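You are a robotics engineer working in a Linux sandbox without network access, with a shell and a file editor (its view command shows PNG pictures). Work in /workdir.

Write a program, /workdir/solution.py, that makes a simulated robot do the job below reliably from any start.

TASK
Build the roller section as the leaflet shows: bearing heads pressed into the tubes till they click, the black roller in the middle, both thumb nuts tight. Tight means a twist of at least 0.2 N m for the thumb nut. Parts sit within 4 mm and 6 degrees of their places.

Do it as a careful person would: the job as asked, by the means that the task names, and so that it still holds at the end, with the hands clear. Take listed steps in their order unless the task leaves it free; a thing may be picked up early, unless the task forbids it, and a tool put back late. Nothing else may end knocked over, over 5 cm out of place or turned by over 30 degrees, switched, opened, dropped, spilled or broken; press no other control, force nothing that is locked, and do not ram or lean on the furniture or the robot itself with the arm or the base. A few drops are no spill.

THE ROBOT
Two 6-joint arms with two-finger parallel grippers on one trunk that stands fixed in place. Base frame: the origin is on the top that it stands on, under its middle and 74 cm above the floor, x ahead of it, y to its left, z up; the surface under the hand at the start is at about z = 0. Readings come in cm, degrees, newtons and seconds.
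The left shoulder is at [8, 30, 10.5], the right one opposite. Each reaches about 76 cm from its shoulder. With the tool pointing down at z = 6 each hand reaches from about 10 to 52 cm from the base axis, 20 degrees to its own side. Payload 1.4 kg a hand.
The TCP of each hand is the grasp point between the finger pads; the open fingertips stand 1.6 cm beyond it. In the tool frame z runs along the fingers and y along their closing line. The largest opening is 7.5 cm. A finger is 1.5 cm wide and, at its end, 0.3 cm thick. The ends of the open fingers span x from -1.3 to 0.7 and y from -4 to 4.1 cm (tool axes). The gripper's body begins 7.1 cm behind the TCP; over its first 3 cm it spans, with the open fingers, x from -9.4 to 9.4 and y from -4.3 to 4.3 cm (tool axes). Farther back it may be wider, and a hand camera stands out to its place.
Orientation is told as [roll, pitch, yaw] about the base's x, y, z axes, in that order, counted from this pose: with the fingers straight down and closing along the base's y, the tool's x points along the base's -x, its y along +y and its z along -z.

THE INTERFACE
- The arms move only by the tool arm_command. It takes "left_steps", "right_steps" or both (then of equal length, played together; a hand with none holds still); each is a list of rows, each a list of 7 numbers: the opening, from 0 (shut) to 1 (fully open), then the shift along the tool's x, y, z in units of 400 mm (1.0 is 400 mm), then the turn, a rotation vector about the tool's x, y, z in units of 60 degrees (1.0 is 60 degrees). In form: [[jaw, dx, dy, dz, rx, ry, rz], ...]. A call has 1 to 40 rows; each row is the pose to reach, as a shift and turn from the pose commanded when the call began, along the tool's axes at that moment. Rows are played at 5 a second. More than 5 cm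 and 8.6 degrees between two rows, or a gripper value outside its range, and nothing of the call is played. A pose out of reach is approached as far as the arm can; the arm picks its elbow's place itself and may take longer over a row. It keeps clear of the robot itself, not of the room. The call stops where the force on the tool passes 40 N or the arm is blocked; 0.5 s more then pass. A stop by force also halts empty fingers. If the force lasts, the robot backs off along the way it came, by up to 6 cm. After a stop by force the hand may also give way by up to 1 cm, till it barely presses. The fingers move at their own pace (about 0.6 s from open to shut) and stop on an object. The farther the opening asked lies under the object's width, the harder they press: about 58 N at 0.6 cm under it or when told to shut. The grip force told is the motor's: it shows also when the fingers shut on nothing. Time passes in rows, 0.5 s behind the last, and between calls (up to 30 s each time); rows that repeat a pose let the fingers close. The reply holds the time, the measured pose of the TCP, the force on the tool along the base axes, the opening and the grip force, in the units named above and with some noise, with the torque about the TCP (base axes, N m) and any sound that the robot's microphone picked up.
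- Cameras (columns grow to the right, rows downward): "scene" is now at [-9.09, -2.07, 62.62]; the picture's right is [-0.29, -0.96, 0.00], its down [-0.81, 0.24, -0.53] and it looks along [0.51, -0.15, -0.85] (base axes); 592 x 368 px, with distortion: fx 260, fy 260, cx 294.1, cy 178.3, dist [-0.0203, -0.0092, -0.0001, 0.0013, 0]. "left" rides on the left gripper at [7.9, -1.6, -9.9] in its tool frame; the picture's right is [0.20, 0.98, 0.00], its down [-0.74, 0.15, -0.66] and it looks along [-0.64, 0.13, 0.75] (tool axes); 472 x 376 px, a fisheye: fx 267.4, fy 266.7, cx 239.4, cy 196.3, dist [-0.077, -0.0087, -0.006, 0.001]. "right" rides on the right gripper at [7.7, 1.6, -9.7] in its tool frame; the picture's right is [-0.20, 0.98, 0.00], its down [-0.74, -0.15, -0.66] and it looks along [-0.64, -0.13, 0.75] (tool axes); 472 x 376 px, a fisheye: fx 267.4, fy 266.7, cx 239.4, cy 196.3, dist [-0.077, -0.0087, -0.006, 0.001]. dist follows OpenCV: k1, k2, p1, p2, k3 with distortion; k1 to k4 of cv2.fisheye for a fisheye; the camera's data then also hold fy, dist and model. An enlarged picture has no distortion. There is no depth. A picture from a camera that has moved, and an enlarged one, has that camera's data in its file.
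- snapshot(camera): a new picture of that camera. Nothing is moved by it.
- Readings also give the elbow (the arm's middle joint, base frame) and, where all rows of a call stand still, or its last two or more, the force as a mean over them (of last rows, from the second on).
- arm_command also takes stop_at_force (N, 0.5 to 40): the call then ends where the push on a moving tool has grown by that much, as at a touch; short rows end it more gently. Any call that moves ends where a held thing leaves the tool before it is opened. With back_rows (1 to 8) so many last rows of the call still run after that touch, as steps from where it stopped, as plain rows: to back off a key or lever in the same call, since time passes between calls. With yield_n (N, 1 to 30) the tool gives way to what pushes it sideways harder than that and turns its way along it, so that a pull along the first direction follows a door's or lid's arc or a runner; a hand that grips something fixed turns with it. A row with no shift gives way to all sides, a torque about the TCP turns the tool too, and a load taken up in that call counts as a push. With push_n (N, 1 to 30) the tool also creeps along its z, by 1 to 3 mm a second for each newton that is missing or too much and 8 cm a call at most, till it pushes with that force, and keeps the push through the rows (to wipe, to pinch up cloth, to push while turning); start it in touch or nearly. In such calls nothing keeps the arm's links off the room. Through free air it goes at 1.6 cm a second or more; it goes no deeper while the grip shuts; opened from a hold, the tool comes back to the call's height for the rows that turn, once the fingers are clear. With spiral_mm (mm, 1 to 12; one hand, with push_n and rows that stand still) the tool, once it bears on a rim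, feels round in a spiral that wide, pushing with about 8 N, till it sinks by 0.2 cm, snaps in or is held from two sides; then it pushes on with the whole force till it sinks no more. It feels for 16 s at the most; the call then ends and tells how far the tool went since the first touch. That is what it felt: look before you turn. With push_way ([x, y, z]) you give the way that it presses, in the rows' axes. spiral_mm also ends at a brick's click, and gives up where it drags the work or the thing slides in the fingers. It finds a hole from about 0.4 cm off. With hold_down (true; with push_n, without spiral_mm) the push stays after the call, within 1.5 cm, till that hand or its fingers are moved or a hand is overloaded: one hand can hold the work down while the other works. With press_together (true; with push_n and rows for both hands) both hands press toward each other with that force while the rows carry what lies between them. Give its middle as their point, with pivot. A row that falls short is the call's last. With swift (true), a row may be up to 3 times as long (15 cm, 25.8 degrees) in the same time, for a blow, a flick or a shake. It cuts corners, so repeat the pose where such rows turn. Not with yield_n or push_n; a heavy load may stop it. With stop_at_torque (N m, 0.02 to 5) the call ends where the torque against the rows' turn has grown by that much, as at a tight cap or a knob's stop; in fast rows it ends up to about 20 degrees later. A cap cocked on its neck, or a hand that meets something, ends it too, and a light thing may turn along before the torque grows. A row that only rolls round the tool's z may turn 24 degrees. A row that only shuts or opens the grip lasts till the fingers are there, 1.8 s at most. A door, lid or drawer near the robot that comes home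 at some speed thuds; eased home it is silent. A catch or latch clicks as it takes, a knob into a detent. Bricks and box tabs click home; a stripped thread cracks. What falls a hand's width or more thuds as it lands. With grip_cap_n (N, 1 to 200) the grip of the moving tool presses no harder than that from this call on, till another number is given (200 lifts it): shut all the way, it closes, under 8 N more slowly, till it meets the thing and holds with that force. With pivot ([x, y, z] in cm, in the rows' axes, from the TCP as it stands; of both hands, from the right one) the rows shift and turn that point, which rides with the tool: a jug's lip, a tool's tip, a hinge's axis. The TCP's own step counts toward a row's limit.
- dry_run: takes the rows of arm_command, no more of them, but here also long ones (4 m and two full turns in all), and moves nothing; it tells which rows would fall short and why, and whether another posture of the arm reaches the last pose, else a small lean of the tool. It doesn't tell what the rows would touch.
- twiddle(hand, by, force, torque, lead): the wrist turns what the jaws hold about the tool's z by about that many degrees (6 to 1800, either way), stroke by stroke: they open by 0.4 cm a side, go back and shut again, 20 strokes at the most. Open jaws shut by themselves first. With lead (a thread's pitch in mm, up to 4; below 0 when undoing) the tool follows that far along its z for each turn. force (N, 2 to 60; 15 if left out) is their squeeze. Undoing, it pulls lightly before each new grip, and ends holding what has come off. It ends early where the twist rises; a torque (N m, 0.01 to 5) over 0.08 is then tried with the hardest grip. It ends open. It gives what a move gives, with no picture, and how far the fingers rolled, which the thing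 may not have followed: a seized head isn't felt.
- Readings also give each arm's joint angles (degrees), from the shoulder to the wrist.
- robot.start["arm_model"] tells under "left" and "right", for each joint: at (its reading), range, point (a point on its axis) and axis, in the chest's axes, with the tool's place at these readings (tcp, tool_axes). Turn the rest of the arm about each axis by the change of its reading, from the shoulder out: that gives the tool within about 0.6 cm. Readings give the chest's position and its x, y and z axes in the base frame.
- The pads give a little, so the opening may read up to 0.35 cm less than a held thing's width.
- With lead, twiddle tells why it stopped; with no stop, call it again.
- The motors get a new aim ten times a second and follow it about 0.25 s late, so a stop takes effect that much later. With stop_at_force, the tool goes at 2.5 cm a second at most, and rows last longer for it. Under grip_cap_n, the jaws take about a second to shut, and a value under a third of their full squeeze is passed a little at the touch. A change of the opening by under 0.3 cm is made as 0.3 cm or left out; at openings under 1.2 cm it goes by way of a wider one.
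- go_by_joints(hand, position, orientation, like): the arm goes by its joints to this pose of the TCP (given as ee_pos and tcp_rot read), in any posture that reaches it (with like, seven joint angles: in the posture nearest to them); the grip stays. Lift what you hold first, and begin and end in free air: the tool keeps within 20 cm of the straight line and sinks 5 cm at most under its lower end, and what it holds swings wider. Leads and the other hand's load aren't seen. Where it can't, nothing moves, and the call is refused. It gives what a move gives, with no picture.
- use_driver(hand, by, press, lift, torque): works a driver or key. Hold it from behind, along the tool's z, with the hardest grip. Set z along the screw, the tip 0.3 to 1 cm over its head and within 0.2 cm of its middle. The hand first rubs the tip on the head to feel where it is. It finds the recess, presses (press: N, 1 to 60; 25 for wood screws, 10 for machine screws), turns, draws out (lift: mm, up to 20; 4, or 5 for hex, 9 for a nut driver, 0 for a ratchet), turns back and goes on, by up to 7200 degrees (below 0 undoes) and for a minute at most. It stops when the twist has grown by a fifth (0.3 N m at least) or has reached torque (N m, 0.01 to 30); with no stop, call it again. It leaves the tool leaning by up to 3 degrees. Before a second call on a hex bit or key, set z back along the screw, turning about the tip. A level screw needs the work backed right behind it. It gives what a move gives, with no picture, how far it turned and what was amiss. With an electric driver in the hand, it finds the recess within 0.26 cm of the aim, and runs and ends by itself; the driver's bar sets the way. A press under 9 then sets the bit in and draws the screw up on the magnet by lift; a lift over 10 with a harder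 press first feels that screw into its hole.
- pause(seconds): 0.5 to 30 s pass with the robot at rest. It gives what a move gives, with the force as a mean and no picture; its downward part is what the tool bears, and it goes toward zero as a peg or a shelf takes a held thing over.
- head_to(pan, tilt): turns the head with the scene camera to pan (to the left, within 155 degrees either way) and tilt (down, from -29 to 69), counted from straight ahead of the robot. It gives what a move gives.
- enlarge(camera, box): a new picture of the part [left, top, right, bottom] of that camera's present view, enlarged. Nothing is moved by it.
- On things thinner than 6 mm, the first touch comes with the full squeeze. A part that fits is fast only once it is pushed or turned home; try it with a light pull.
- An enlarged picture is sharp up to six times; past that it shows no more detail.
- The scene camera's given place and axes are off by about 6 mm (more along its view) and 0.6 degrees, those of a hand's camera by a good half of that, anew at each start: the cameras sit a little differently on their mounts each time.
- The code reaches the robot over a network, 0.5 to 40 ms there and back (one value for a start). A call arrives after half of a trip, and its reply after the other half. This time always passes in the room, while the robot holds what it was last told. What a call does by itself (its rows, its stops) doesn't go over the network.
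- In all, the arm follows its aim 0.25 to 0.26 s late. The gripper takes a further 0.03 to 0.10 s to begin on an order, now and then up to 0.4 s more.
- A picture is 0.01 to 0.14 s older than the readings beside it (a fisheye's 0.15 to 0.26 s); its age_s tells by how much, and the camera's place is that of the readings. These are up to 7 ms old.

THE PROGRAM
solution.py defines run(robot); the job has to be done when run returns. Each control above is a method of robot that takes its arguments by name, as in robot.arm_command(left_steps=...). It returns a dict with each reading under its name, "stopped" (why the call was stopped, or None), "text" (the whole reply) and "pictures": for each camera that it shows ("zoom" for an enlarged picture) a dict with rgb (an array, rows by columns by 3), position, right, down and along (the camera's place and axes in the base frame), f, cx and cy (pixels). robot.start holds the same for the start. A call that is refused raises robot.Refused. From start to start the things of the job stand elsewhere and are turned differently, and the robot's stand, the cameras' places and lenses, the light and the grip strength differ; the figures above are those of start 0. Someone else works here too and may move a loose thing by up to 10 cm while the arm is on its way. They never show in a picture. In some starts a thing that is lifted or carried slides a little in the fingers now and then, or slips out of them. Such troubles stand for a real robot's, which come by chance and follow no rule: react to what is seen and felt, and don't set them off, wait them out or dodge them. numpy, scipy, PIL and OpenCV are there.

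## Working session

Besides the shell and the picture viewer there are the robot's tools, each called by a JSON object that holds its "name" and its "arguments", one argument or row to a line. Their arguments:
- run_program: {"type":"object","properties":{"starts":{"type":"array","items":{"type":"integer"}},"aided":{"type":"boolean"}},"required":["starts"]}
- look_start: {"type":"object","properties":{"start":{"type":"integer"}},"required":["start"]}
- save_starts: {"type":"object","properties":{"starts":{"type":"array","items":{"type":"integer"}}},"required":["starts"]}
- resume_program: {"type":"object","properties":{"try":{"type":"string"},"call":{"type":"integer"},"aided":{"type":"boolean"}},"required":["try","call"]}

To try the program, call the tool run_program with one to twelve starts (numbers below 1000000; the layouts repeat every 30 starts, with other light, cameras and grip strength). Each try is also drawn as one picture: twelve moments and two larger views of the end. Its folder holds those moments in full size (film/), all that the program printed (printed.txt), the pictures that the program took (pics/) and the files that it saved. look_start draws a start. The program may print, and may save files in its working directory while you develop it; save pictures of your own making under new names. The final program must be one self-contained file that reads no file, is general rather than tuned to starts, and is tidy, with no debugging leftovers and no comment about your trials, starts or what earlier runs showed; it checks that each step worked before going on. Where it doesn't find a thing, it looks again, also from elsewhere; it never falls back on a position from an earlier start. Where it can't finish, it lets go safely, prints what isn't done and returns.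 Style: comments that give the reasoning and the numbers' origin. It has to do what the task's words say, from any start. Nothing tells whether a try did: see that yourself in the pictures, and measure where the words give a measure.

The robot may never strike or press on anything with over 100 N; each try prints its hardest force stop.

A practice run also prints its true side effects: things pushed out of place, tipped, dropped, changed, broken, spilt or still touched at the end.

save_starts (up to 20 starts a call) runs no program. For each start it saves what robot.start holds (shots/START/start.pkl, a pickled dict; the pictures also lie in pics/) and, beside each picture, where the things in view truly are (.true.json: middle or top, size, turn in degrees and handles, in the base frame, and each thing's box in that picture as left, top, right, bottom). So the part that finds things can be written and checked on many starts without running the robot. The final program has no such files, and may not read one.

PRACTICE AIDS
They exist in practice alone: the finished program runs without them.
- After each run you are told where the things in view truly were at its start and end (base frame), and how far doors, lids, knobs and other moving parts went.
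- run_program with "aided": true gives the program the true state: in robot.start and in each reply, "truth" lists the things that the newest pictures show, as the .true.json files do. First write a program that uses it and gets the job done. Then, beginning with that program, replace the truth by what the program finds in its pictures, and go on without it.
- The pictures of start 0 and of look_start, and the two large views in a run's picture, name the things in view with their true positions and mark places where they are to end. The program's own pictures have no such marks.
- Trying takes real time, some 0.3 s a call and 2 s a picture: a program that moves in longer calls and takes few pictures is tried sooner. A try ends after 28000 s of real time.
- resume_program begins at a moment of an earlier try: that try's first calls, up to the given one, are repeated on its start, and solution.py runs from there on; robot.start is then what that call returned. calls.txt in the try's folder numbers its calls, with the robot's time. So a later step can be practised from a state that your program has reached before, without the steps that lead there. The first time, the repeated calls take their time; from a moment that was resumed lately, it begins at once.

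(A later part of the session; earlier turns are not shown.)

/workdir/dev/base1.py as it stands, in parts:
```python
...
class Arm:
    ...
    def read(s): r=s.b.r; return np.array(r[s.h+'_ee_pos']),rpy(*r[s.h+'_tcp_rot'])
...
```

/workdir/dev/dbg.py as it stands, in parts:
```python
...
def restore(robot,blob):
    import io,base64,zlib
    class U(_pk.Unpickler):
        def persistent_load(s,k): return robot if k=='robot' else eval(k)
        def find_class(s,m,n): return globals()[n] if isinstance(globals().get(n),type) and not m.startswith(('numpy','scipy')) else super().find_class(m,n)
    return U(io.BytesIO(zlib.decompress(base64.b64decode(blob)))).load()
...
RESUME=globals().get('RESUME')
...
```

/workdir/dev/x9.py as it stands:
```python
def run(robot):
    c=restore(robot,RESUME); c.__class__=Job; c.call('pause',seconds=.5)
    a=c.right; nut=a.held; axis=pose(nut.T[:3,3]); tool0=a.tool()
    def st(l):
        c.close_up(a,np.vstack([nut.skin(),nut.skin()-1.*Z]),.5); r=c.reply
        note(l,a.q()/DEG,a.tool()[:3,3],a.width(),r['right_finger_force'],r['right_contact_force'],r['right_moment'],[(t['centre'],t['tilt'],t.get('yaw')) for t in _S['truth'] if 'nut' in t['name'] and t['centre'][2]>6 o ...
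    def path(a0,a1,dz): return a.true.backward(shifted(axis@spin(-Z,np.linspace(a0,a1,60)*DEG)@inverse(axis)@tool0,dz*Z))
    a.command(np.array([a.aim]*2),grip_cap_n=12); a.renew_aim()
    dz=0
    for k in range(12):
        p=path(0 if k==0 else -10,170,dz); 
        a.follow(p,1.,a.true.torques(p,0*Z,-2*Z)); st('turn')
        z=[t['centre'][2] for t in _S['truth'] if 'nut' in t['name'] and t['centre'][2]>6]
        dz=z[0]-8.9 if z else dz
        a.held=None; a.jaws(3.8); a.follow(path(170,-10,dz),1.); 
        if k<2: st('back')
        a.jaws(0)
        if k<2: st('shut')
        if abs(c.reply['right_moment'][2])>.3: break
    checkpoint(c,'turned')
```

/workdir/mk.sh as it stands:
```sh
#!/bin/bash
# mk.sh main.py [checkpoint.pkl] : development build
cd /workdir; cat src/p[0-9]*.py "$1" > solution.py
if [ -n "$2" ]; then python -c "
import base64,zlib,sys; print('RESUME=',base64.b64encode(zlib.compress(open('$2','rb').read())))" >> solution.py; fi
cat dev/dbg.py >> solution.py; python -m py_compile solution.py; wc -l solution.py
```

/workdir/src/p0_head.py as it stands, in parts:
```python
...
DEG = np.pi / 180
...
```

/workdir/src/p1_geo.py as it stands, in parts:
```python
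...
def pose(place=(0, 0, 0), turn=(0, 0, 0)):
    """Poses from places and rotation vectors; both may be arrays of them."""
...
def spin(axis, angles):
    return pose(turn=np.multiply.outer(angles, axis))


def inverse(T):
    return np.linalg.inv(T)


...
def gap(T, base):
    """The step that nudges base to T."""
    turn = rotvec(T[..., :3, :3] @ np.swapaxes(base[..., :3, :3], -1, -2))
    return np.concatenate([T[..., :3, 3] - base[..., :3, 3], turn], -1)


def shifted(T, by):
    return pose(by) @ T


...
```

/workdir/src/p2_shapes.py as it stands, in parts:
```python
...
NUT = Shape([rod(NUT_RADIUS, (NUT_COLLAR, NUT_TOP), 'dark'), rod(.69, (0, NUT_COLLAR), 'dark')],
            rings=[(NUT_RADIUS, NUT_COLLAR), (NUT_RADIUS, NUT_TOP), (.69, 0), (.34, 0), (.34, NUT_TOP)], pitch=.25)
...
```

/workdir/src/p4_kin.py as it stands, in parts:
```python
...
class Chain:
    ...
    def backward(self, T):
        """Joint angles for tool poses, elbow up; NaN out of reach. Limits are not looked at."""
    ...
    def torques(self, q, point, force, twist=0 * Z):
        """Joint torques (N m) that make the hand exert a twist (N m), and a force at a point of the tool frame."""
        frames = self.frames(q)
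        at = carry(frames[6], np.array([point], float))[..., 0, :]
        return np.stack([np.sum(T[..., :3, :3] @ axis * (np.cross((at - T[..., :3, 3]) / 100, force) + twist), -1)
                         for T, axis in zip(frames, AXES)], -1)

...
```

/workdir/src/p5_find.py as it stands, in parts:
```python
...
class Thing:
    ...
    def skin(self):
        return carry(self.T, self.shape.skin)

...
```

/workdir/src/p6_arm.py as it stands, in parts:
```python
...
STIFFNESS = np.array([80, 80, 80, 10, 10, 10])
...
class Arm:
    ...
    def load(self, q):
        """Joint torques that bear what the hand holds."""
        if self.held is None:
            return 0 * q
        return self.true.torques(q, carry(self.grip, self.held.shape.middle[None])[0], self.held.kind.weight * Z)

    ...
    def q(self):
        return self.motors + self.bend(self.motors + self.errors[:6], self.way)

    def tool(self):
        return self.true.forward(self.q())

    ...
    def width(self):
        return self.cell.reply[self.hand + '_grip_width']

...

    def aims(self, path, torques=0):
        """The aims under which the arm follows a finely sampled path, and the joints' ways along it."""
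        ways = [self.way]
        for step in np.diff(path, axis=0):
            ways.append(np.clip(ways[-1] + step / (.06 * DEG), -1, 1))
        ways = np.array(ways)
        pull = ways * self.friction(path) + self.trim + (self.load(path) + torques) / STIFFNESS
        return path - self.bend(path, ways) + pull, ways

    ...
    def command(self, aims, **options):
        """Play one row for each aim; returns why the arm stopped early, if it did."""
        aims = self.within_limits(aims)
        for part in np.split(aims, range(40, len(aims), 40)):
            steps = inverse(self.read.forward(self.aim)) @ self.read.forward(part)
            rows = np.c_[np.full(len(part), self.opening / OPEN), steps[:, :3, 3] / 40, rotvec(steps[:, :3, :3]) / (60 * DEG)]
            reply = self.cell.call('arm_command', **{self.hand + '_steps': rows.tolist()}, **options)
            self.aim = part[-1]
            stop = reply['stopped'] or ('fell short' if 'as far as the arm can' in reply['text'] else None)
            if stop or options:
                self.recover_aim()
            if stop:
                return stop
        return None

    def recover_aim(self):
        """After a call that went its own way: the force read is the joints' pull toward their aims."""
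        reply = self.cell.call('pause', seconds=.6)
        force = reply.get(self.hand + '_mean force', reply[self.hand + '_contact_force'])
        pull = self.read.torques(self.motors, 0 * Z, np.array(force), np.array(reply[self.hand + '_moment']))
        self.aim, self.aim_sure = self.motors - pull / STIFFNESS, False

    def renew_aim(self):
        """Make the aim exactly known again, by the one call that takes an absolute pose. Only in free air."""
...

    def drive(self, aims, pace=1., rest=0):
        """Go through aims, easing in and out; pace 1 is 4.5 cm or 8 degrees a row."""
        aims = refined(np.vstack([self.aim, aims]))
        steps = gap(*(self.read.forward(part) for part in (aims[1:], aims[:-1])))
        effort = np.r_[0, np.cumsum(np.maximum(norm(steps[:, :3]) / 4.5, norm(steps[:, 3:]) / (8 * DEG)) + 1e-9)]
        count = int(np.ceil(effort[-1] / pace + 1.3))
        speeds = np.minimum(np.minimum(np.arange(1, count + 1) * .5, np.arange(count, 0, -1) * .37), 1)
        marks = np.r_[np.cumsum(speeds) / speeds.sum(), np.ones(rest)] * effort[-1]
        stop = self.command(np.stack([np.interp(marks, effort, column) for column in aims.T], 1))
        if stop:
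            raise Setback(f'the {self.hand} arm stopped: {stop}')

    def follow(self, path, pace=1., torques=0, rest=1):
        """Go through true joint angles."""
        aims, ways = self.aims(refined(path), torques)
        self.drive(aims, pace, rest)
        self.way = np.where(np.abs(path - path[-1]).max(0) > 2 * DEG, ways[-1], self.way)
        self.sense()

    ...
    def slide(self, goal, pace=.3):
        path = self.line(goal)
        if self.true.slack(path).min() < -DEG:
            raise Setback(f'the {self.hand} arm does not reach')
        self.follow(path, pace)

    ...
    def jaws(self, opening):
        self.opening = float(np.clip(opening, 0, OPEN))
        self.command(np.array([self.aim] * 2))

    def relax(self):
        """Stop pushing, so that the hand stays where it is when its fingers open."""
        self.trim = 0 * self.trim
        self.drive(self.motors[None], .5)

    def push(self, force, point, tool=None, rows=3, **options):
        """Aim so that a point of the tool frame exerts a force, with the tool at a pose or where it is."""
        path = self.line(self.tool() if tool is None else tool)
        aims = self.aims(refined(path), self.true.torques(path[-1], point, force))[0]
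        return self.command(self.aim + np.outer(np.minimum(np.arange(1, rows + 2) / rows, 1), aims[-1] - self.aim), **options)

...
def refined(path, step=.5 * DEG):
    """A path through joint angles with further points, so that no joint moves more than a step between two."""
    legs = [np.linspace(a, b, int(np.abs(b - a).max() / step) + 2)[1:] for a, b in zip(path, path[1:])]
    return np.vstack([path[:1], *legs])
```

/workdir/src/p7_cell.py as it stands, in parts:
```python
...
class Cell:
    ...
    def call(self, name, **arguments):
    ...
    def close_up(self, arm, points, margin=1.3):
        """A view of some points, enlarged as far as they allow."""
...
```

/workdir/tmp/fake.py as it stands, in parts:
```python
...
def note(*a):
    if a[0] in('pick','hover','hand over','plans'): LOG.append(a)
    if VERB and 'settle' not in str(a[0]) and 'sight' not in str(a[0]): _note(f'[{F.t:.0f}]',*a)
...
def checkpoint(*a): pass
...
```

{"name": "resume_program", "arguments": {
  "try": "022_start0",
  "call": 172,
  "aided": true
}}

```text
start 0: the program ran to its end; ended at 313 s after 4 calls; force stops 0; side effects: bed nut1 is still touched; picture: runs/023_start0/film.png
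truly, at the start (base frame, cm): roller frame middle [39.2, -6.9, 4.4], turned -92.0 degrees; steel roller tube middle [45.9, 14.6, 3.7], turned 2.0 degrees; rubber roller tube middle [29.9, 14.0, 3.7], turned 2.0 degrees; steel roller tube middle [37.9, 14.3, 3.7], turned 2.0 degrees; side guide middle [29.4, -40.9, 2.4], turned 98.0 degrees; side guide middle [37.9, -50.7, 2.1], turned 113.0 degrees; bearing head middle [48.0, -22.8, 3.1], turned -136.0 degrees; bearing head middle [48.1, -34.1, 3.1], turned -168.0 degrees; bearing head middle [39.2, -24.6, 3.1], turned -107.0 degrees; bearing head middle [38.0, -33.5, 3.1], turned 90.0 degrees; bearing head middle [30.0, -25.7, 3.1], turned 90.0 degrees; bearing head middle [30.0, -33.5, 3.1], turned 90.0 degrees; thumb nut middle [28.9, 34.0, 1.2], turned -170.0 degrees; thumb nut middle [30.1, 24.5, 2.1], turned 92.0 degrees; bearing board middle [37.5, -35.5, 0.6], turned -90.0 degrees; tube board middle [37.3, 19.8, 1.8], turned -88.0 degrees
truly, at the end (base frame, cm): roller frame middle [39.2, -6.9, 4.4], turned -92.0 degrees; steel roller tube middle [45.9, 14.6, 3.7], turned 2.0 degrees; rubber roller tube middle [29.9, 14.0, 3.7], turned 2.0 degrees; steel roller tube middle [37.9, 14.3, 3.7], turned 2.0 degrees; side guide middle [39.6, 1.3, 6.2], turned 89.0 degrees; side guide middle [38.9, -15.0, 6.2], turned 88.0 degrees; bearing head middle [48.0, -22.8, 3.1], turned -136.0 degrees; bearing head middle [48.1, -34.1, 3.1], turned -168.0 degrees; bearing head middle [39.2, -24.6, 3.1], turned -107.0 degrees; bearing head middle [38.0, -33.5, 3.1], turned 90.0 degrees; bearing head middle [30.0, -25.7, 3.1], turned 90.0 degrees; bearing head middle [30.0, -33.5, 3.1], turned 90.0 degrees; thumb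 nut middle [28.9, 34.0, 1.2], turned -170.0 degrees; thumb nut middle [42.6, -15.2, 8.9], turned 61.0 degrees; leaflet middle [63.5, -8.0, 13.3], turned -90.0 degrees; bearing board middle [37.5, -35.5, 0.6], turned -90.0 degrees
~~~~^^^^^^^^^^^^^^^
  File "solution.py", line 1833, in run
    a.follow(p,1.,a.true.torques(p,0*Z,-2*Z)); st('turn')
    ~~~~~~~~^^^^^^^^^^^^^^^^^^^^^^^^^^^^^^^^^
  File "solution.py", line 957, in follow
    aims, ways = self.aims(refined(path), torques)
                 ~~~~~~~~~^^^^^^^^^^^^^^^^^^^^^^^^
  File "solution.py", line 902, in aims
    pull = ways * self.friction(path) + self.trim + (self.load(path) + torques) / STIFFNESS
                                                     ~~~~~~~~~~~~~~~~^~~~~~~~~
ValueError: operands could not be broadcast together with shapes (355,6) (60,6)
```

```bash
cd /workdir; cat runs/023_start0/out.txt | cut -c1-250 | grep -v settle| head -50
```

```text
[4|313] Traceback (most recent call last):
  File "solution.py", line 1911, in run
    try: _run(_Proxy(robot))
         ~~~~^^^^^^^^^^^^^^^
  File "solution.py", line 1833, in run
    a.follow(p,1.,a.true.torques(p,0*Z,-2*Z)); st('turn')
    ~~~~~~~~^^^^^^^^^^^^^^^^^^^^^^^^^^^^^^^^^
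  File "solution.py", line 957, in follow
    aims, ways = self.aims(refined(path), torques)
                 ~~~~~~~~~^^^^^^^^^^^^^^^^^^^^^^^^
  File "solution.py", line 902, in aims
    pull = ways * self.friction(path) + self.trim + (self.load(path) + torques) / STIFFNESS
                                                     ~~~~~~~~~~~~~~~~^~~~~~~~~
ValueError: operands could not be broadcast together with shapes (355,6) (60,6) 

[4|313] real 6.17 cpu 1.14
```

```bash
cd /workdir; python - <<'E'
p='src/p6_arm.py'; s=open(p).read()
s=s.replace('''    def aims(self, path, torques=0):
        """The aims under which the arm follows a finely sampled path, and the joints' ways along it."""''','''    def aims(self, path, force=0 * Z, point=0 * Z, twist=0 * Z):
        """The aims under which the arm follows a finely sampled path, and the joints' ways along it.

        On the way, a point of the tool frame is to exert a force, and the hand a twist.
        """''')
s=s.replace("(self.load(path) + torques) / STIFFNESS\n        return path - self.bend","(self.load(path) + self.true.torques(path, point, force, twist)) / STIFFNESS\n        return path - self.bend")
s=s.replace("def follow(self, path, pace=1., torques=0, rest=1):","def follow(self, path, pace=1., rest=1, **exert):").replace("self.aims(refined(path), torques)","self.aims(refined(path), **exert)")
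s=s.replace("self.aims(refined(path), self.true.torques(path[-1], point, force))[0]","self.aims(refined(path), force, point)[0]")
open(p,'w').write(s)
s=open('dev/x9.py').read().replace("a.follow(p,1.,a.true.torques(p,0*Z,-2*Z))","a.follow(p,1.,force=-2*Z)"); open('dev/x9.py','w').write(s)
E
./mk.sh dev/x9.py runs/022_start0/ck46.pkl
```

```text
1917 solution.py
```

{"name": "resume_program", "arguments": {
  "try": "022_start0",
  "call": 172,
  "aided": true
}}

```text
start 0: the program ran to its end; ended at 500 s after 84 calls; force stops 0; side effects: bed guide1 is still touched; picture: runs/024_start0/film.png
truly, at the start (base frame, cm): roller frame middle [39.2, -6.9, 4.4], turned -92.0 degrees; steel roller tube middle [45.9, 14.6, 3.7], turned 2.0 degrees; rubber roller tube middle [29.9, 14.0, 3.7], turned 2.0 degrees; steel roller tube middle [37.9, 14.3, 3.7], turned 2.0 degrees; side guide middle [29.4, -40.9, 2.4], turned 98.0 degrees; side guide middle [37.9, -50.7, 2.1], turned 113.0 degrees; bearing head middle [48.0, -22.8, 3.1], turned -136.0 degrees; bearing head middle [48.1, -34.1, 3.1], turned -168.0 degrees; bearing head middle [39.2, -24.6, 3.1], turned -107.0 degrees; bearing head middle [38.0, -33.5, 3.1], turned 90.0 degrees; bearing head middle [30.0, -25.7, 3.1], turned 90.0 degrees; bearing head middle [30.0, -33.5, 3.1], turned 90.0 degrees; thumb nut middle [28.9, 34.0, 1.2], turned -170.0 degrees; thumb nut middle [30.1, 24.5, 2.1], turned 92.0 degrees; bearing board middle [37.5, -35.5, 0.6], turned -90.0 degrees; tube board middle [37.3, 19.8, 1.8], turned -88.0 degrees
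truly, at the end (base frame, cm): roller frame middle [32.9, -12.2, 4.4], turned -25.0 degrees; steel roller tube middle [45.9, 14.6, 3.7], turned 2.0 degrees; rubber roller tube middle [29.9, 14.0, 3.7], turned 2.0 degrees; steel roller tube middle [37.9, 14.3, 3.7], turned 2.0 degrees; side guide middle [25.5, -8.7, 6.2], turned 155.0 degrees; side guide middle [40.3, -15.7, 6.2], turned 157.0 degrees; bearing head middle [47.8, -26.2, 3.1], turned -132.0 degrees; bearing head middle [48.7, -37.4, 3.1], turned -165.0 degrees; bearing head middle [39.2, -28.6, 3.1], turned -104.0 degrees; bearing head middle [38.6, -37.5, 3.1], turned 94.0 degrees; bearing head middle [30.1, -30.3, 3.1], turned 94.0 degrees; thumb nut middle [28.9, 34.0, 1.2], turned -170.0 degrees; thumb nut middle [41.9, -12.2, 8.3], turned 150.0 degrees; leaflet middle [63.5, -8.0, 13.3], turned -90.0 degrees; bearing board middle [38.2, -39.6, 0.6], turned -86.0 degrees; tube board middle [37.3, 19.8, 1.8], turned -88.0 degrees
```

```bash
cd /workdir; cat runs/024_start0/out.txt | cut -c1-250 | grep -v settle| head -50
```

```text
[7|319] turn [ 17.01  26.63 -11.76  75.1   -0.92  69.2 ] [ 43.04 -15.34   9.71] 2.61 14.70 [1.8, 1.1, 3.9] [0.0, 0.05, 0.05] [([39.2, -6.9, 4.4], 0, -92.0), ([42.6, -15.2, 8.9], 0, -108.0)] 
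[11|327] back [ 28.83  23.47  -6.61  75.33   2.   -98.71] [ 42.93 -15.23   9.36] 3.82 0.00 [2.2, 0.3, 0.7] [0.02, 0.03, -0.03] [([39.2, -6.9, 4.4], 0, -92.0), ([42.6, -15.2, 8.9], 0, -108.0)] 
[14|330] shut [ 28.83  23.43  -6.5   75.17   2.   -99.04] [ 42.96 -15.2    9.34] 2.61 16.00 [1.2, 0.5, 0.3] [0.04, -0.07, 0.01] [([39.2, -6.9, 4.4], 0, -92.0), ([42.6, -15.2, 8.9], 0, -108.0)] 
[17|337] turn [ 17.03  27.67 -12.11  75.43  -0.91  68.9 ] [ 43.02 -15.35   9.22] 2.61 15.10 [1.6, 0.5, 2.0] [0.06, -0.03, 0.02] [([39.2, -6.9, 4.4], 0, -92.0), ([42.6, -15.2, 8.8], 0, 75.0)] 
[21|345] back [ 28.8   23.57  -6.35  75.17   1.98 -98.94] [ 42.91 -15.26   9.19] 3.82 0.00 [1.9, 1.1, -0.2] [0.01, 0.01, -0.01] [([39.2, -6.9, 4.4], 0, -92.0), ([42.6, -15.2, 8.8], 0, 74.0)] 
[24|348] shut [ 28.8   23.52  -6.29  74.96   1.93 -99.01] [ 42.98 -15.24   9.2 ] 2.61 14.80 [1.1, 0.2, -0.6] [-0.01, -0.04, -0.04] [([39.2, -6.9, 4.4], 0, -92.0), ([42.6, -15.2, 8.8], 0, 75.0)] 
[27|354] turn [ 17.03  27.54 -11.6   74.88  -1.06  68.78] [ 43.04 -15.39   9.07] 2.61 13.60 [1.6, 0.4, 1.7] [0.05, -0.07, 0.05] [([39.2, -6.9, 4.4], 0, -92.0), ([42.6, -15.2, 8.8], 0, -102.0)] 
[33|370] turn [ 16.97  27.8  -12.06  75.33  -0.92  68.86] [ 43.05 -15.38   9.11] 2.57 13.20 [1.6, 1.5, 1.7] [0.03, 0.0, 0.06] [([39.2, -6.9, 4.4], 0, -92.0), ([42.6, -15.2, 8.7], 0, 82.0)] 
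[39|385] turn [ 17.2   27.37 -11.3   74.54  -1.43  69.01] [ 43.06 -15.37   9.01] 2.57 14.80 [0.8, 0.5, 1.6] [0.07, -0.16, 0.06] [([39.2, -6.9, 4.4], 0, -92.0), ([42.6, -15.2, 8.7], 0, -97.0)] 
[45|401] turn [ 17.05  27.33 -11.34  74.64  -1.16  69.28] [ 43.07 -15.38   9.07] 2.57 15.40 [2.3, 1.5, 2.6] [-0.06, 0.01, 0.05] [([39.2, -6.9, 4.4], 0, -92.0), ([42.6, -15.2, 8.6], 0, 83.0)] 
[51|416] turn [ 17.12  27.35 -11.25  74.64  -1.06  69.07] [ 42.99 -15.33   9.03] 2.57 10.90 [0.6, 0.3, 2.0] [0.02, -0.07, 0.03] [([39.2, -6.9, 4.4], 0, -92.0), ([42.6, -15.2, 8.6], 0, -96.0)] 
[57|431] turn [ 17.12  27.25 -11.09  74.51  -0.92  68.98] [ 42.96 -15.3    9.03] 2.57 15.90 [2.1, 0.6, 2.1] [0.05, -0.08, 0.05] [([39.2, -6.9, 4.4], 0, -92.0), ([42.6, -15.2, 8.5], 0, 84.0)] 
[63|447] turn [ 17.11  27.17 -10.86  74.36  -0.61  68.99] [ 42.91 -15.23   9.  ] 2.57 15.30 [2.1, 1.0, 2.9] [0.01, -0.09, 0.07] [([39.2, -6.9, 4.4], 0, -92.0), ([42.6, -15.2, 8.5], 0, -96.0)] 
[69|462] turn [ 17.12  27.01 -10.67  74.16  -0.83  69.29] [ 42.94 -15.27   9.  ] 2.57 14.60 [0.9, 0.7, 1.5] [0.04, -0.03, 0.04] [([39.2, -6.9, 4.4], 0, -92.0), ([42.6, -15.2, 8.4], 0, 84.0)] 
[75|477] turn [ 17.14  27.09 -10.86  74.24  -1.29  69.15] [ 43.02 -15.38   9.01] 2.57 9.50 [2.3, 1.6, 2.7] [-0.02, 0.01, 0.03] [([39.2, -6.9, 4.4], 0, -92.0), ([42.6, -15.2, 8.4], 0, -98.0)] 
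[81|493] turn [ 17.23  27.02 -10.7   74.2   -0.7   69.01] [ 42.89 -15.19   9.01] 2.57 11.10 [1.8, 1.3, 2.2] [0.0, -0.05, 0.03] [([39.2, -6.9, 4.4], 0, -92.0), ([42.6, -15.2, 8.3], 0, 83.0)] 
[84|500] CHECKPOINT turned
[84|500] real 399.43 cpu 3.27
```

```bash
cd /workdir; sed -i 's/            if stop or options:\n//' src/p6_arm.py; python - <<'E'
p='src/p6_arm.py'; s=open(p).read()
s=s.replace("""            if stop or options:
                self.recover_aim()
            if stop:
                return stop""","""            if stop:
                self.recover_aim()
                return stop""")
s=s.replace("def drive(self, aims, pace=1., rest=0):","def drive(self, aims, pace=1., rest=0):")
s=s.replace("stop = self.command(np.stack([np.interp(marks, effort, column) for column in aims.T], 1))","options = {'swift': True} if pace > 1 else {}\n        stop = self.command(np.stack([np.interp(marks, effort, column) for column in aims.T], 1), **options)")
open(p,'w').write(s)
E
cat > dev/x9.py <<'E'
def run(robot):
    c=restore(robot,RESUME); c.__class__=Job; c.call('pause',seconds=.5)
    a=c.right; nut=a.held; axis=pose(nut.T[:3,3]); 
    def st(l,pic=True):
        if pic: c.close_up(a,np.vstack([nut.skin(),nut.skin()-1.*Z]),.5)
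        r=c.reply
        note(l,a.q()/DEG,a.tool()[:3,3],a.width(),r['right_finger_force'],r['right_contact_force'],r['right_moment'],[(t['centre'],t['tilt'],t.get('yaw')) for t in _S['truth'] if 'nut' in t['name'] and t['centre'][2]>6 or 'frame' in t['name']],c.heard)
    a.held=None; a.relax(); a.jaws(4); st('released'); a.slide(shifted(a.tool(),1.5*Z),.2); c.call('pause',seconds=2); st('up')
    note('axis',axis[:3,3],a.trim/DEG)
    tool0=pose(axis[:3,3]*(1,1,0)+10.4*Z)@spin(Z,np.arctan2(axis[1,3]+30,axis[0,3]-8))@spin(Y,np.pi)
    def path(a0,a1,dz): return a.true.backward(shifted(axis@spin(-Z,np.linspace(a0,a1,60)*DEG)@inverse(axis)@tool0,dz*Z))
    a.command(np.array([a.aim]*2),grip_cap_n=12)
    a.follow(np.vstack([a.q(),path(-115,-115,0)[0]]),.5); st('ready')
    dz=0
    for k in range(10):
        a.jaws(0); p=path(-115,115,dz); 
        a.follow(p,2 if k>2 else 1.,force=-1*Z); st('turn',k%3==0)
        dz-=.064
        a.jaws(3.8); a.follow(path(115,-115,dz),2.5 if k>1 else 1.); st('back',False)
    checkpoint(c,'near')
    for k in range(3):
        a.jaws(0)
        for f in range(-115,115,23):
            a.follow(path(f,f+23,dz),1.,force=-1*Z); st('step',abs(c.reply['right_moment'][2])>.1 or f>80)
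            if abs(c.reply['right_moment'][2])>.45: return
        a.jaws(3.8); a.follow(path(115,-115,dz),2.5); st('back',False); checkpoint(c,'near')
E
./mk.sh dev/x9.py runs/022_start0/ck46.pkl
```

```text
1923 solution.py
```

{"name": "resume_program", "arguments": {
  "try": "022_start0",
  "call": 172,
  "aided": true
}}

```text
start 0: the program ran to its end; ended at 487 s after 94 calls; force stops 0; side effects: bed nut1 is still touched; picture: runs/025_start0/film.png
truly, at the start (base frame, cm): roller frame middle [39.2, -6.9, 4.4], turned -92.0 degrees; steel roller tube middle [45.9, 14.6, 3.7], turned 2.0 degrees; rubber roller tube middle [29.9, 14.0, 3.7], turned 2.0 degrees; steel roller tube middle [37.9, 14.3, 3.7], turned 2.0 degrees; side guide middle [29.4, -40.9, 2.4], turned 98.0 degrees; side guide middle [37.9, -50.7, 2.1], turned 113.0 degrees; bearing head middle [48.0, -22.8, 3.1], turned -136.0 degrees; bearing head middle [48.1, -34.1, 3.1], turned -168.0 degrees; bearing head middle [39.2, -24.6, 3.1], turned -107.0 degrees; bearing head middle [38.0, -33.5, 3.1], turned 90.0 degrees; bearing head middle [30.0, -25.7, 3.1], turned 90.0 degrees; bearing head middle [30.0, -33.5, 3.1], turned 90.0 degrees; thumb nut middle [28.9, 34.0, 1.2], turned -170.0 degrees; thumb nut middle [30.1, 24.5, 2.1], turned 92.0 degrees; bearing board middle [37.5, -35.5, 0.6], turned -90.0 degrees; tube board middle [37.3, 19.8, 1.8], turned -88.0 degrees
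truly, at the end (base frame, cm): roller frame middle [39.2, -6.9, 4.4], turned -92.0 degrees; steel roller tube middle [45.9, 14.6, 3.7], turned 2.0 degrees; rubber roller tube middle [29.9, 14.0, 3.7], turned 2.0 degrees; steel roller tube middle [37.9, 14.3, 3.7], turned 2.0 degrees; side guide middle [39.6, 1.3, 6.2], turned 89.0 degrees; side guide middle [38.9, -15.0, 6.2], turned 88.0 degrees; bearing head middle [48.0, -22.8, 3.1], turned -136.0 degrees; bearing head middle [48.1, -34.1, 3.1], turned -168.0 degrees; bearing head middle [39.2, -24.6, 3.1], turned -107.0 degrees; bearing head middle [38.0, -33.5, 3.1], turned 90.0 degrees; bearing head middle [30.0, -25.7, 3.1], turned 90.0 degrees; bearing head middle [30.0, -33.5, 3.1], turned 90.0 degrees; thumb nut middle [28.9, 34.0, 1.2], turned -170.0 degrees; thumb nut middle [42.6, -15.2, 8.3], turned 40.0 degrees; leaflet middle [63.5, -8.0, 13.3], turned -90.0 degrees; bearing board middle [37.5, -35.5, 0.6], turned -90.0 degrees
20, in run
    try: _run(_Proxy(robot))
         ~~~~^^^^^^^^^^^^^^^
  File "solution.py", line 1848, in run
    a.follow(path(f,f+23,dz),1.,force=-1*Z); st('step',abs(c.reply['right_moment'][2])>.1 or f>80)
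    ~~~~~~~~^^^^^^^^^^^^^^^^^^^^^^^^^^^^^^^
  File "solution.py", line 961, in follow
    self.drive(aims, pace, rest)
    ~~~~~~~~~~^^^^^^^^^^^^^^^^^^
  File "solution.py", line 956, in drive
    raise Setback(f'the {self.hand} arm stopped: {stop}')
_sol.Setback: the right arm stopped: stopped in row 6 (right hand): the held thing left the tool; the commanded pose is now the measured one
```

```bash
cd /workdir; cat runs/025_start0/out.txt | cut -c1-250 | grep -v settle| sed 's/(\[39.2, -6.9, 4.4\], 0, -92.0), //' | head -70
```

```text
[5|313] released [ 28.79  24.75  -9.33  76.11   2.11 -89.  ] [ 43.02 -15.22   9.77] 3.98 0.00 [0.5, 1.1, 1.0] [0.03, 0.03, 0.02] [([42.6, -15.2, 8.9], 0, 61.0)] 
[8|317] up [ 28.71  24.73 -12.77  79.55   2.01 -89.  ] [ 43.02 -15.29  11.3 ] 3.98 0.10 [-2.6, -0.9, -1.3] [0.02, 0.01, 0.02] [([42.6, -15.2, 8.9], 0, 61.0)] 
[8|317] axis [ 42.98 -15.18   7.75] [ 0.  0.  0.  0. -0.  0.]
[12|322] ready [  29.1    21.37   -5.19   75.62    0.82 -108.51] [ 42.94 -15.2   10.09] 3.98 0.10 [2.2, 2.3, 0.7] [-0.02, 0.03, -0.04] [([42.6, -15.2, 8.9], 0, 61.0)] 
[16|332] turn [ 16.5   21.67  -5.11  75.53   0.05 108.21] [ 43.   -15.34   9.93] 2.57 10.60 [1.8, 0.0, 1.4] [0.06, 0.0, 0.07] [([42.6, -15.2, 8.8], 0, -167.0)] 
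[18|340] back [  28.98   21.11   -4.85   75.26    1.02 -108.66] [ 42.95 -15.21  10.09] 3.78 0.00 [1.4, 0.8, 1.5] [-0.02, 0.03, -0.02] [([42.6, -15.2, 8.8], 0, -167.0)] 
[20|348] turn [ 16.42  21.24  -4.69  75.09   0.12 107.93] [ 43.   -15.36  10.02] 2.61 9.10 [1.6, 0.2, 1.4] [0.01, -0.13, 0.05] [([42.6, -15.2, 8.8], 0, -37.0)] 
[22|356] back [  28.99   21.26   -4.82   75.11    1.1  -108.53] [ 42.97 -15.17   9.98] 3.82 0.10 [2.0, 2.0, 1.3] [-0.01, 0.0, 0.0] [([42.6, -15.2, 8.8], 0, -37.0)] 
[24|365] turn [ 16.43  21.28  -4.43  74.81   0.04 107.74] [ 42.99 -15.38   9.87] 2.61 13.80 [0.9, -0.4, 1.8] [0.07, -0.12, 0.03] [([42.6, -15.2, 8.7], 0, 96.0)] 
[26|370] back [  29.07   21.34   -4.72   75.13    0.71 -108.18] [ 42.95 -15.27   9.91] 3.78 0.10 [1.6, 1.3, 0.3] [0.01, 0.0, 0.0] [([42.6, -15.2, 8.7], 0, 124.0)] 
[30|376] turn [ 16.44  21.17  -4.13  74.49   0.2  108.06] [ 43.01 -15.33   9.82] 2.57 13.90 [1.1, 0.2, 0.9] [-0.03, -0.11, 0.05] [([42.6, -15.2, 8.7], 0, -106.0)] 
[32|381] back [  28.84   21.16   -4.16   74.75    0.71 -108.2 ] [ 42.93 -15.44   9.77] 3.74 0.00 [1.7, 0.2, 0.6] [0.01, 0.0, -0.03] [([42.6, -15.2, 8.7], 0, -77.0)] 
[34|386] turn [ 16.58  21.44  -4.27  74.39   0.34 107.51] [ 43.02 -15.17   9.73] 2.61 15.20 [2.2, 0.0, 0.5] [0.01, -0.15, 0.06] [([42.6, -15.2, 8.6], 0, 54.0)] 
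[36|391] back [  29.     21.38   -4.59   74.99    0.81 -108.24] [ 42.95 -15.28   9.82] 3.82 0.10 [1.8, 1.8, 0.5] [-0.04, -0.02, 0.0] [([42.6, -15.2, 8.6], 0, 86.0)] 
[38|397] turn [ 16.47  21.24  -4.02  74.29   0.22 107.4 ] [ 42.98 -15.29   9.74] 2.57 12.60 [1.4, -0.5, 0.7] [0.08, -0.17, 0.08] [([42.6, -15.2, 8.5], 0, -139.0)] 
[40|401] back [  28.96   21.09   -4.14   74.68    0.65 -108.3 ] [ 42.93 -15.38   9.82] 3.78 0.00 [1.3, 1.6, 1.3] [-0.02, -0.02, 0.0] [([42.6, -15.2, 8.6], 0, -116.0)] 
[44|408] turn [ 16.46  21.46  -4.18  74.46   0.18 107.98] [ 43.03 -15.31   9.66] 2.57 12.00 [2.0, 0.5, 0.6] [0.05, 0.05, 0.07] [([42.6, -15.2, 8.5], 0, 15.0)] 
[46|412] back [  28.94   21.44   -4.47   74.78    0.71 -108.21] [ 43.01 -15.33   9.74] 3.78 0.20 [1.9, 2.1, -0.1] [-0.01, 0.0, -0.06] [([42.6, -15.2, 8.5], 0, 42.0)] 
[48|418] turn [ 16.54  21.51  -4.12  74.37   0.09 107.56] [ 42.99 -15.28   9.61] 2.61 8.90 [2.2, -1.1, 1.7] [0.03, -0.08, 0.01] [([42.6, -15.2, 8.4], 0, 173.0)] 
[50|422] back [  28.91   21.39   -4.16   74.38    0.97 -108.42] [ 43.02 -15.25   9.62] 3.82 0.00 [2.0, 2.2, 0.0] [-0.02, 0.01, -0.03] [([42.6, -15.2, 8.4], 0, -149.0)] 
[52|428] turn [ 16.47  21.33  -3.49  73.8    0.13 107.78] [ 42.99 -15.33   9.44] 2.57 13.40 [2.5, 0.4, 0.3] [0.06, -0.07, 0.07] [([42.6, -15.2, 8.4], 0, -17.0)] 
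[54|433] back [  28.86   21.17   -3.86   74.32    1.07 -108.47] [ 42.93 -15.31   9.61] 3.74 0.10 [1.3, 1.6, 1.4] [-0.06, 0.01, -0.04] [([42.6, -15.2, 8.4], 0, 11.0)] 
[58|439] turn [ 16.46  21.3   -3.56  73.92   0.13 108.18] [ 43.01 -15.34   9.49] 2.61 14.30 [1.4, -0.5, 0.4] [0.04, -0.1, 0.04] [([42.6, -15.2, 8.3], 0, 141.0)] 
[60|444] back [  28.73   21.37   -4.03   74.43    1.15 -108.59] [ 42.99 -15.34   9.56] 3.78 0.00 [1.7, 2.1, 0.0] [0.0, 0.01, -0.03] [([42.6, -15.2, 8.3], 0, 168.0)] 
[60|444] CHECKPOINT near
[62|447] step [ 29.32  24.84  -8.37  74.93   0.69 -86.47] [ 42.99 -15.31   9.39] 2.65 8.90 [-1.5, -2.2, 0.0] [0.03, 0.12, 0.09] [([42.6, -15.2, 8.3], 0, 146.0)] 
[63|449] step [ 28.59  29.17 -14.7   77.29   0.69 -64.17] [ 42.98 -15.37   9.43] 2.65 8.40 [-1.3, -0.4, -0.4] [-0.02, 0.06, 0.06] [([42.6, -15.2, 8.3], 0, 123.0)] 
[64|451] step [ 27.12  32.63 -19.83  78.87   0.59 -42.6 ] [ 42.99 -15.38   9.4 ] 2.65 8.40 [-1.7, -1.2, -0.4] [-0.03, 0.11, 0.06] [([42.6, -15.2, 8.3], 0, 100.0)] 
[65|452] step [ 25.02  35.51 -24.28  80.68   0.59 -21.4 ] [ 43.03 -15.36   9.4 ] 2.65 8.60 [0.1, 0.1, 1.4] [-0.03, 0.06, 0.04] [([42.6, -15.2, 8.3], 0, 77.0)] 
[68|455] step [ 22.75  36.39 -25.65  81.24   0.56  -0.7 ] [ 42.97 -15.33   9.41] 2.61 7.90 [-2.3, -1.8, 0.2] [0.04, 0.01, 0.1] [([42.6, -15.2, 8.3], 0, 59.0)] 
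[71|458] step [ 20.46  35.66 -24.67  80.61   0.36  19.54] [ 43.15 -15.31   9.48] 2.57 10.00 [1.1, -0.4, -0.5] [0.13, 0.0, 0.15] [([42.6, -15.2, 8.3], 0, 48.0)] 
[72|460] step [ 18.42  33.1  -20.6   79.28   0.36  40.44] [ 43.   -15.32   9.47] 2.61 12.60 [2.1, 1.0, 2.3] [0.03, 0.0, 0.1] [([42.6, -15.2, 8.3], 0, 45.0)] 
[75|462] step [ 16.86  29.62 -15.3   77.22   0.24  61.65] [ 43.09 -15.33   9.45] 2.61 13.00 [1.5, 1.4, 0.8] [0.06, -0.11, 0.13] [([42.6, -15.2, 8.3], 0, 44.0)] 
[78|465] step [16.03 25.5  -9.28 75.4   0.24 84.05] [ 43.06 -15.38   9.45] 2.61 11.90 [2.2, 0.7, 2.5] [-0.01, -0.09, 0.17] [([42.6, -15.2, 8.3], 0, 43.0)] 
[81|468] step [ 16.4   21.29  -3.35  73.62   0.52 107.63] [ 42.98 -15.26   9.43] 2.57 10.50 [1.2, -0.2, 0.2] [0.06, -0.08, 0.11] [([42.6, -15.2, 8.3], 0, 43.0)] 
[83|473] back [  28.78   21.13   -3.54   74.14    1.04 -108.44] [ 42.9  -15.4    9.49] 3.78 0.10 [1.5, 1.7, 0.3] [-0.01, 0.0, -0.01] [([42.6, -15.2, 8.3], 0, 43.0)] 
[83|473] CHECKPOINT near
[87|477] step [ 29.27  25.16  -8.9   75.34   1.63 -86.53] [ 42.92 -15.07   9.36] 2.57 11.00 [-0.5, -1.5, -0.3] [0.01, 0.09, 0.14] [([42.6, -15.2, 8.3], 0, 42.0)] 
[88|479] step [ 28.95  29.57 -15.3   77.32   1.63 -64.14] [ 42.95 -14.8    9.35] 2.57 11.10 [-1.9, -0.6, -0.6] [0.01, 0.0, 0.09] [([42.6, -15.2, 8.3], 0, 42.0)] 
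[91|482] step [ 27.41  32.7  -19.97  78.1    1.37 -42.64] [ 43.14 -14.83   9.32] 2.57 11.80 [-0.9, -0.4, 0.1] [-0.04, -0.01, 0.07] [([42.6, -15.2, 8.3], 0, 40.0)] 
[92|484] step [ 25.33  35.66 -24.86  78.83   1.34 -21.31] [ 43.75 -14.55   9.37] 2.30 8.30 [-0.6, 1.0, 0.3] [-0.01, 0.0, 0.04] [([42.6, -15.2, 8.3], 0, 40.0)] 
[93|486]   > arm_command stopped in row 6 (right hand): the held thing left the tool; the commanded pose is now the measured one
[94|487] Traceback (most recent call last):
  File "solution.py", line 1920, in run
    try: _run(_Proxy(robot))
         ~~~~^^^^^^^^^^^^^^^
  File "solution.py", line 1848, in run
    a.follow(path(f,f+23,dz),1.,force=-1*Z); st('step',abs(c.reply['right_moment'][2])>.1 or f>80)
    ~~~~~~~~^^^^^^^^^^^^^^^^^^^^^^^^^^^^^^^
  File "solution.py", line 961, in follow
    self.drive(aims, pace, rest)
    ~~~~~~~~~~^^^^^^^^^^^^^^^^^^
  File "solution.py", line 956, in drive
    raise Setback(f'the {self.hand} arm stopped: {stop}')
_sol.Setback: the right arm stopped: stopped in row 6 (right hand): the held thing left the tool; the commanded pose is now the measured one

[94|487] real 281.07 cpu 3.21
```

```bash
cd /workdir; python - <<'E'
p='src/p6_arm.py'; s=open(p).read()
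s=s.replace("def drive(self, aims, pace=1., rest=0):","def drive(self, aims, pace=1., rest=0, **options):")
s=s.replace("options = {'swift': True} if pace > 1 else {}\n","if pace > 1:\n            options['swift'] = True\n")
s=s.replace("def follow(self, path, pace=1., rest=1, **exert):","def follow(self, path, pace=1., force=0 * Z, **options):").replace("self.aims(refined(path), **exert)\n        self.drive(aims, pace, rest)","self.aims(refined(path), force)\n        self.drive(aims, pace, 1, **options)")
open(p,'w').write(s)
E
cat > dev/x9.py <<'E'
def run(robot):
    c=restore(robot,RESUME); c.__class__=Job; c.call('pause',seconds=.5)
    a=c.right; nut=[t for t in c.things if t.shape is NUT][0]; axis=pose(nut.T[:3,3]); 
    def st(l,pic=True):
        if pic: c.close_up(a,np.vstack([nut.skin(),nut.skin()-1.*Z]),.5)
        r=c.reply
        note(l,a.q()[5]/DEG,(a.aim-a.motors)/DEG,a.tool()[:3,3],a.width(),r['right_finger_force'],r['right_contact_force'],r['right_moment'],[(t['centre'],t['tilt'],t.get('yaw')) for t in _S['truth'] if 'nut' in t['name'] and t['centre'][2]>6 or 'frame' in t['name']],c.heard)
    tool0=pose(axis[:3,3]*(1,1,0)+10.4*Z)@spin(Z,np.arctan2(axis[1,3]+30,axis[0,3]-8))@spin(Y,np.pi)
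    def path(a0,a1,dz): return a.true.backward(shifted(axis@spin(-Z,np.linspace(a0,a1,60)*DEG)@inverse(axis)@tool0,dz*Z))
    dz=-.64
    a.command(np.array([a.aim]*2),grip_cap_n=200); a.jaws(0); st('shut')
    try: a.follow(path(-115,115,dz),2,stop_at_torque=.12)
    except Setback as e: note(e)
    st('stop'); note(c.reply['text'])
    f=-gap(a.tool(),tool0)[5]/DEG
    for k in range(4):
        a.relax(); a.jaws(4.6); a.renew_aim(); a.follow(np.vstack([a.q(),path(f,-20,dz)]),1.); f=10; a.jaws(0); st('regrip')
        for g in (-20,-10,0):
            a.follow(path(g,g+10,dz),1.); st('step')
E
./mk.sh dev/x9.py runs/025_start0/ck60.pkl
```

```text
1917 solution.py
```

{"name": "resume_program", "arguments": {
  "try": "025_start0",
  "call": 232,
  "aided": true
}}

```text
start 0: the program ran to its end; ended at 510 s after 72 calls; force stops 0; side effects: bed nut1 is still touched; picture: runs/026_start0/film.png
truly, at the start (base frame, cm): roller frame middle [39.2, -6.9, 4.4], turned -92.0 degrees; steel roller tube middle [45.9, 14.6, 3.7], turned 2.0 degrees; rubber roller tube middle [29.9, 14.0, 3.7], turned 2.0 degrees; steel roller tube middle [37.9, 14.3, 3.7], turned 2.0 degrees; side guide middle [29.4, -40.9, 2.4], turned 98.0 degrees; side guide middle [37.9, -50.7, 2.1], turned 113.0 degrees; bearing head middle [48.0, -22.8, 3.1], turned -136.0 degrees; bearing head middle [48.1, -34.1, 3.1], turned -168.0 degrees; bearing head middle [39.2, -24.6, 3.1], turned -107.0 degrees; bearing head middle [38.0, -33.5, 3.1], turned 90.0 degrees; bearing head middle [30.0, -25.7, 3.1], turned 90.0 degrees; bearing head middle [30.0, -33.5, 3.1], turned 90.0 degrees; thumb nut middle [28.9, 34.0, 1.2], turned -170.0 degrees; thumb nut middle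 [30.1, 24.5, 2.1], turned 92.0 degrees; bearing board middle [37.5, -35.5, 0.6], turned -90.0 degrees; tube board middle [37.3, 19.8, 1.8], turned -88.0 degrees
truly, at the end (base frame, cm): roller frame middle [39.2, -6.9, 4.4], turned -92.0 degrees; steel roller tube middle [45.9, 14.6, 3.7], turned 2.0 degrees; rubber roller tube middle [29.9, 14.0, 3.7], turned 2.0 degrees; steel roller tube middle [37.9, 14.3, 3.7], turned 2.0 degrees; side guide middle [39.6, 1.3, 6.2], turned 89.0 degrees; side guide middle [38.9, -15.0, 6.2], turned 88.0 degrees; bearing head middle [48.0, -22.8, 3.1], turned -136.0 degrees; bearing head middle [48.1, -34.1, 3.1], turned -168.0 degrees; bearing head middle [39.2, -24.6, 3.1], turned -107.0 degrees; bearing head middle [38.0, -33.5, 3.1], turned 90.0 degrees; bearing head middle [30.0, -25.7, 3.1], turned 90.0 degrees; bearing head middle [30.0, -33.5, 3.1], turned 90.0 degrees; thumb nut middle [28.9, 34.0, 1.2], turned -170.0 degrees; thumb nut middle [42.6, -15.2, 8.3], turned 39.0 degrees; leaflet middle [63.5, -8.0, 13.3], turned -90.0 degrees; bearing board middle [37.5, -35.5, 0.6], turned -90.0 degrees
```

```bash
cd /workdir; cat runs/026_start0/out.txt | cut -c1-250 | grep -v "^left\|^chest\|^head"| sed 's/(\[39.2, -6.9, 4.4\], 0, -92.0), //' | head -70
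```

```text
[5|448] shut -109.05 [-0.06 -1.52  0.97 -0.6   0.22 -0.45] [ 43.06 -15.29   9.53] 2.57 58.30 [1.4, 0.8, 0.8] [0.02, 0.03, -0.02] [([42.6, -15.2, 8.3], 0, 168.0)] 
[6|449]   > arm_command stopped in row 4 (right hand): the torque grew by the amount asked; the commanded pose is now the measured one
[7|450] the right arm stopped: stopped in row 4 (right hand): the torque grew by the amount asked; the commanded pose is now the measured one
[8|450] stop -99.03 [ 0.05  0.98  0.69  2.39  0.02 -0.51] [ 43.14 -15.35   9.46] 2.57 58.40 [-0.4, 0.3, 2.5] [0.36, -0.44, -0.05] [([42.6, -15.2, 8.3], 0, 158.0)] 
[8|450] time_s: 450.2
right_ee_pos: [42.45, -14.25, 10.24]
right_tcp_rot: [-4.0, 1.0, 126.6]
right_contact_force: [-0.4, 0.3, 2.5]
right_mean force: [-0.72, -0.36, 2.18]
right_moment: [0.36, -0.44, -0.05]
right_grip_width: 2.57
right_finger_force: 58.4
right_joint angles: [29.9, 22.2, 0.0, 83.3, 70.4, 90.5, -96.8]
right_elbow: [16.39, -23.98, 34.89]
[15|459] regrip -18.09 [-0.22  0.86 -0.19 -0.07 -0.43  0.58] [ 43.02 -15.29   9.81] 2.57 58.30 [-2.7, -0.6, -0.1] [-0.03, -0.09, 0.07] [([42.6, -15.2, 8.3], 0, 158.0)] 
[18|461] step -9.62 [-0.22  1.26 -0.82  0.48 -0.47  1.1 ] [ 43.   -15.34   9.79] 2.57 57.70 [-1.1, -0.7, 0.4] [0.13, 0.14, 0.09] [([42.6, -15.2, 8.3], 0, 148.0)] 
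[21|464] step -0.57 [-0.23  1.08 -0.58  0.1  -0.45  1.01] [ 43.03 -15.31   9.77] 2.57 58.10 [-2.8, -1.3, -0.7] [0.14, 0.02, 0.05] [([42.6, -15.2, 8.3], 0, 138.0)] 
[24|466] step 8.40 [-0.16 -1.07  0.91 -0.36 -0.55  1.01] [ 43.08 -15.34   9.89] 2.57 58.10 [3.1, 1.8, 1.7] [0.03, 0.1, 0.06] [([42.6, -15.2, 8.3], 0, 128.0)] 
[31|473] regrip -18.29 [ 0.43 -1.55  0.48 -0.31  0.7  -0.43] [ 42.95 -15.23   9.42] 2.57 58.20 [-0.5, 0.3, 0.1] [-0.07, -0.07, -0.01] [([42.6, -15.2, 8.3], 0, 128.0)] 
[34|476] step -9.34 [-0.31  0.5  -0.83  0.25 -0.32  0.82] [ 42.92 -15.34   9.33] 2.57 58.20 [-3.4, -1.0, 0.1] [0.1, -0.1, 0.09] [([42.6, -15.2, 8.3], 0, 118.0)] 
[37|478] step -0.54 [-0.26  0.46 -0.76  0.21 -0.48  0.98] [ 42.94 -15.36   9.32] 2.57 57.90 [-3.2, -0.7, 0.3] [0.08, -0.03, 0.05] [([42.6, -15.2, 8.3], 0, 108.0)] 
[40|480] step 8.33 [-0.19 -1.59  0.6  -0.22  0.11  1.08] [ 43.01 -15.32   9.45] 2.57 58.20 [3.1, 1.9, 0.2] [-0.02, 0.05, 0.03] [([42.6, -15.2, 8.3], 0, 98.0)] 
[47|487] regrip -18.36 [ 0.31 -1.46  0.22 -0.01  0.76 -0.35] [ 42.97 -15.21   9.36] 2.57 58.20 [1.6, -0.1, -0.4] [-0.07, -0.13, -0.01] [([42.6, -15.2, 8.3], 0, 98.0)] 
[50|490] step -9.41 [-0.34  0.6  -1.14  0.57 -0.24  0.89] [ 42.94 -15.34   9.25] 2.57 57.90 [-3.3, -0.7, 0.0] [-0.04, -0.1, 0.05] [([42.6, -15.2, 8.3], 0, 88.0)] 
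[53|492] step -0.42 [-0.28  0.59 -1.13  0.53 -0.36  0.86] [ 42.93 -15.37   9.25] 2.57 58.20 [-3.5, -0.8, 0.3] [0.03, -0.08, 0.07] [([42.6, -15.2, 8.3], 0, 78.0)] 
[56|495] step 8.37 [-0.22 -1.53  0.31  0.09  0.2   1.05] [ 43.03 -15.33   9.35] 2.57 57.70 [2.8, 1.2, 0.5] [0.13, 0.0, 0.1] [([42.6, -15.2, 8.3], 0, 68.0)] 
[63|502] regrip -18.24 [ 0.27 -1.45  0.09  0.04  0.9  -0.48] [ 42.94 -15.22   9.32] 2.57 57.90 [2.2, -0.3, 0.7] [0.06, 0.11, -0.02] [([42.6, -15.2, 8.3], 0, 67.0)] 
[66|505] step -9.83 [-0.31  0.75 -1.39  0.67 -0.37  1.31] [ 42.91 -15.39   9.24] 2.57 58.00 [-3.5, -2.1, -0.5] [0.1, -0.19, 0.13] [([42.6, -15.2, 8.3], 0, 58.0)] 
[69|507] step -1.36 [-0.33  0.66 -1.25  0.51  0.07  1.8 ] [ 42.88 -15.38   9.25] 2.57 57.60 [-2.1, -0.8, -0.3] [-0.03, -0.01, 0.17] [([42.6, -15.2, 8.3], 0, 48.0)] 
[72|510] step 6.90 [-0.35 -1.54  0.27  0.07  0.1   2.51] [ 42.98 -15.32   9.33] 2.57 58.10 [2.9, 1.6, 0.0] [-0.11, 0.0, 0.26] [([42.6, -15.2, 8.3], 0, 39.0)] 
[72|510] real 132.10 cpu 3.16
```

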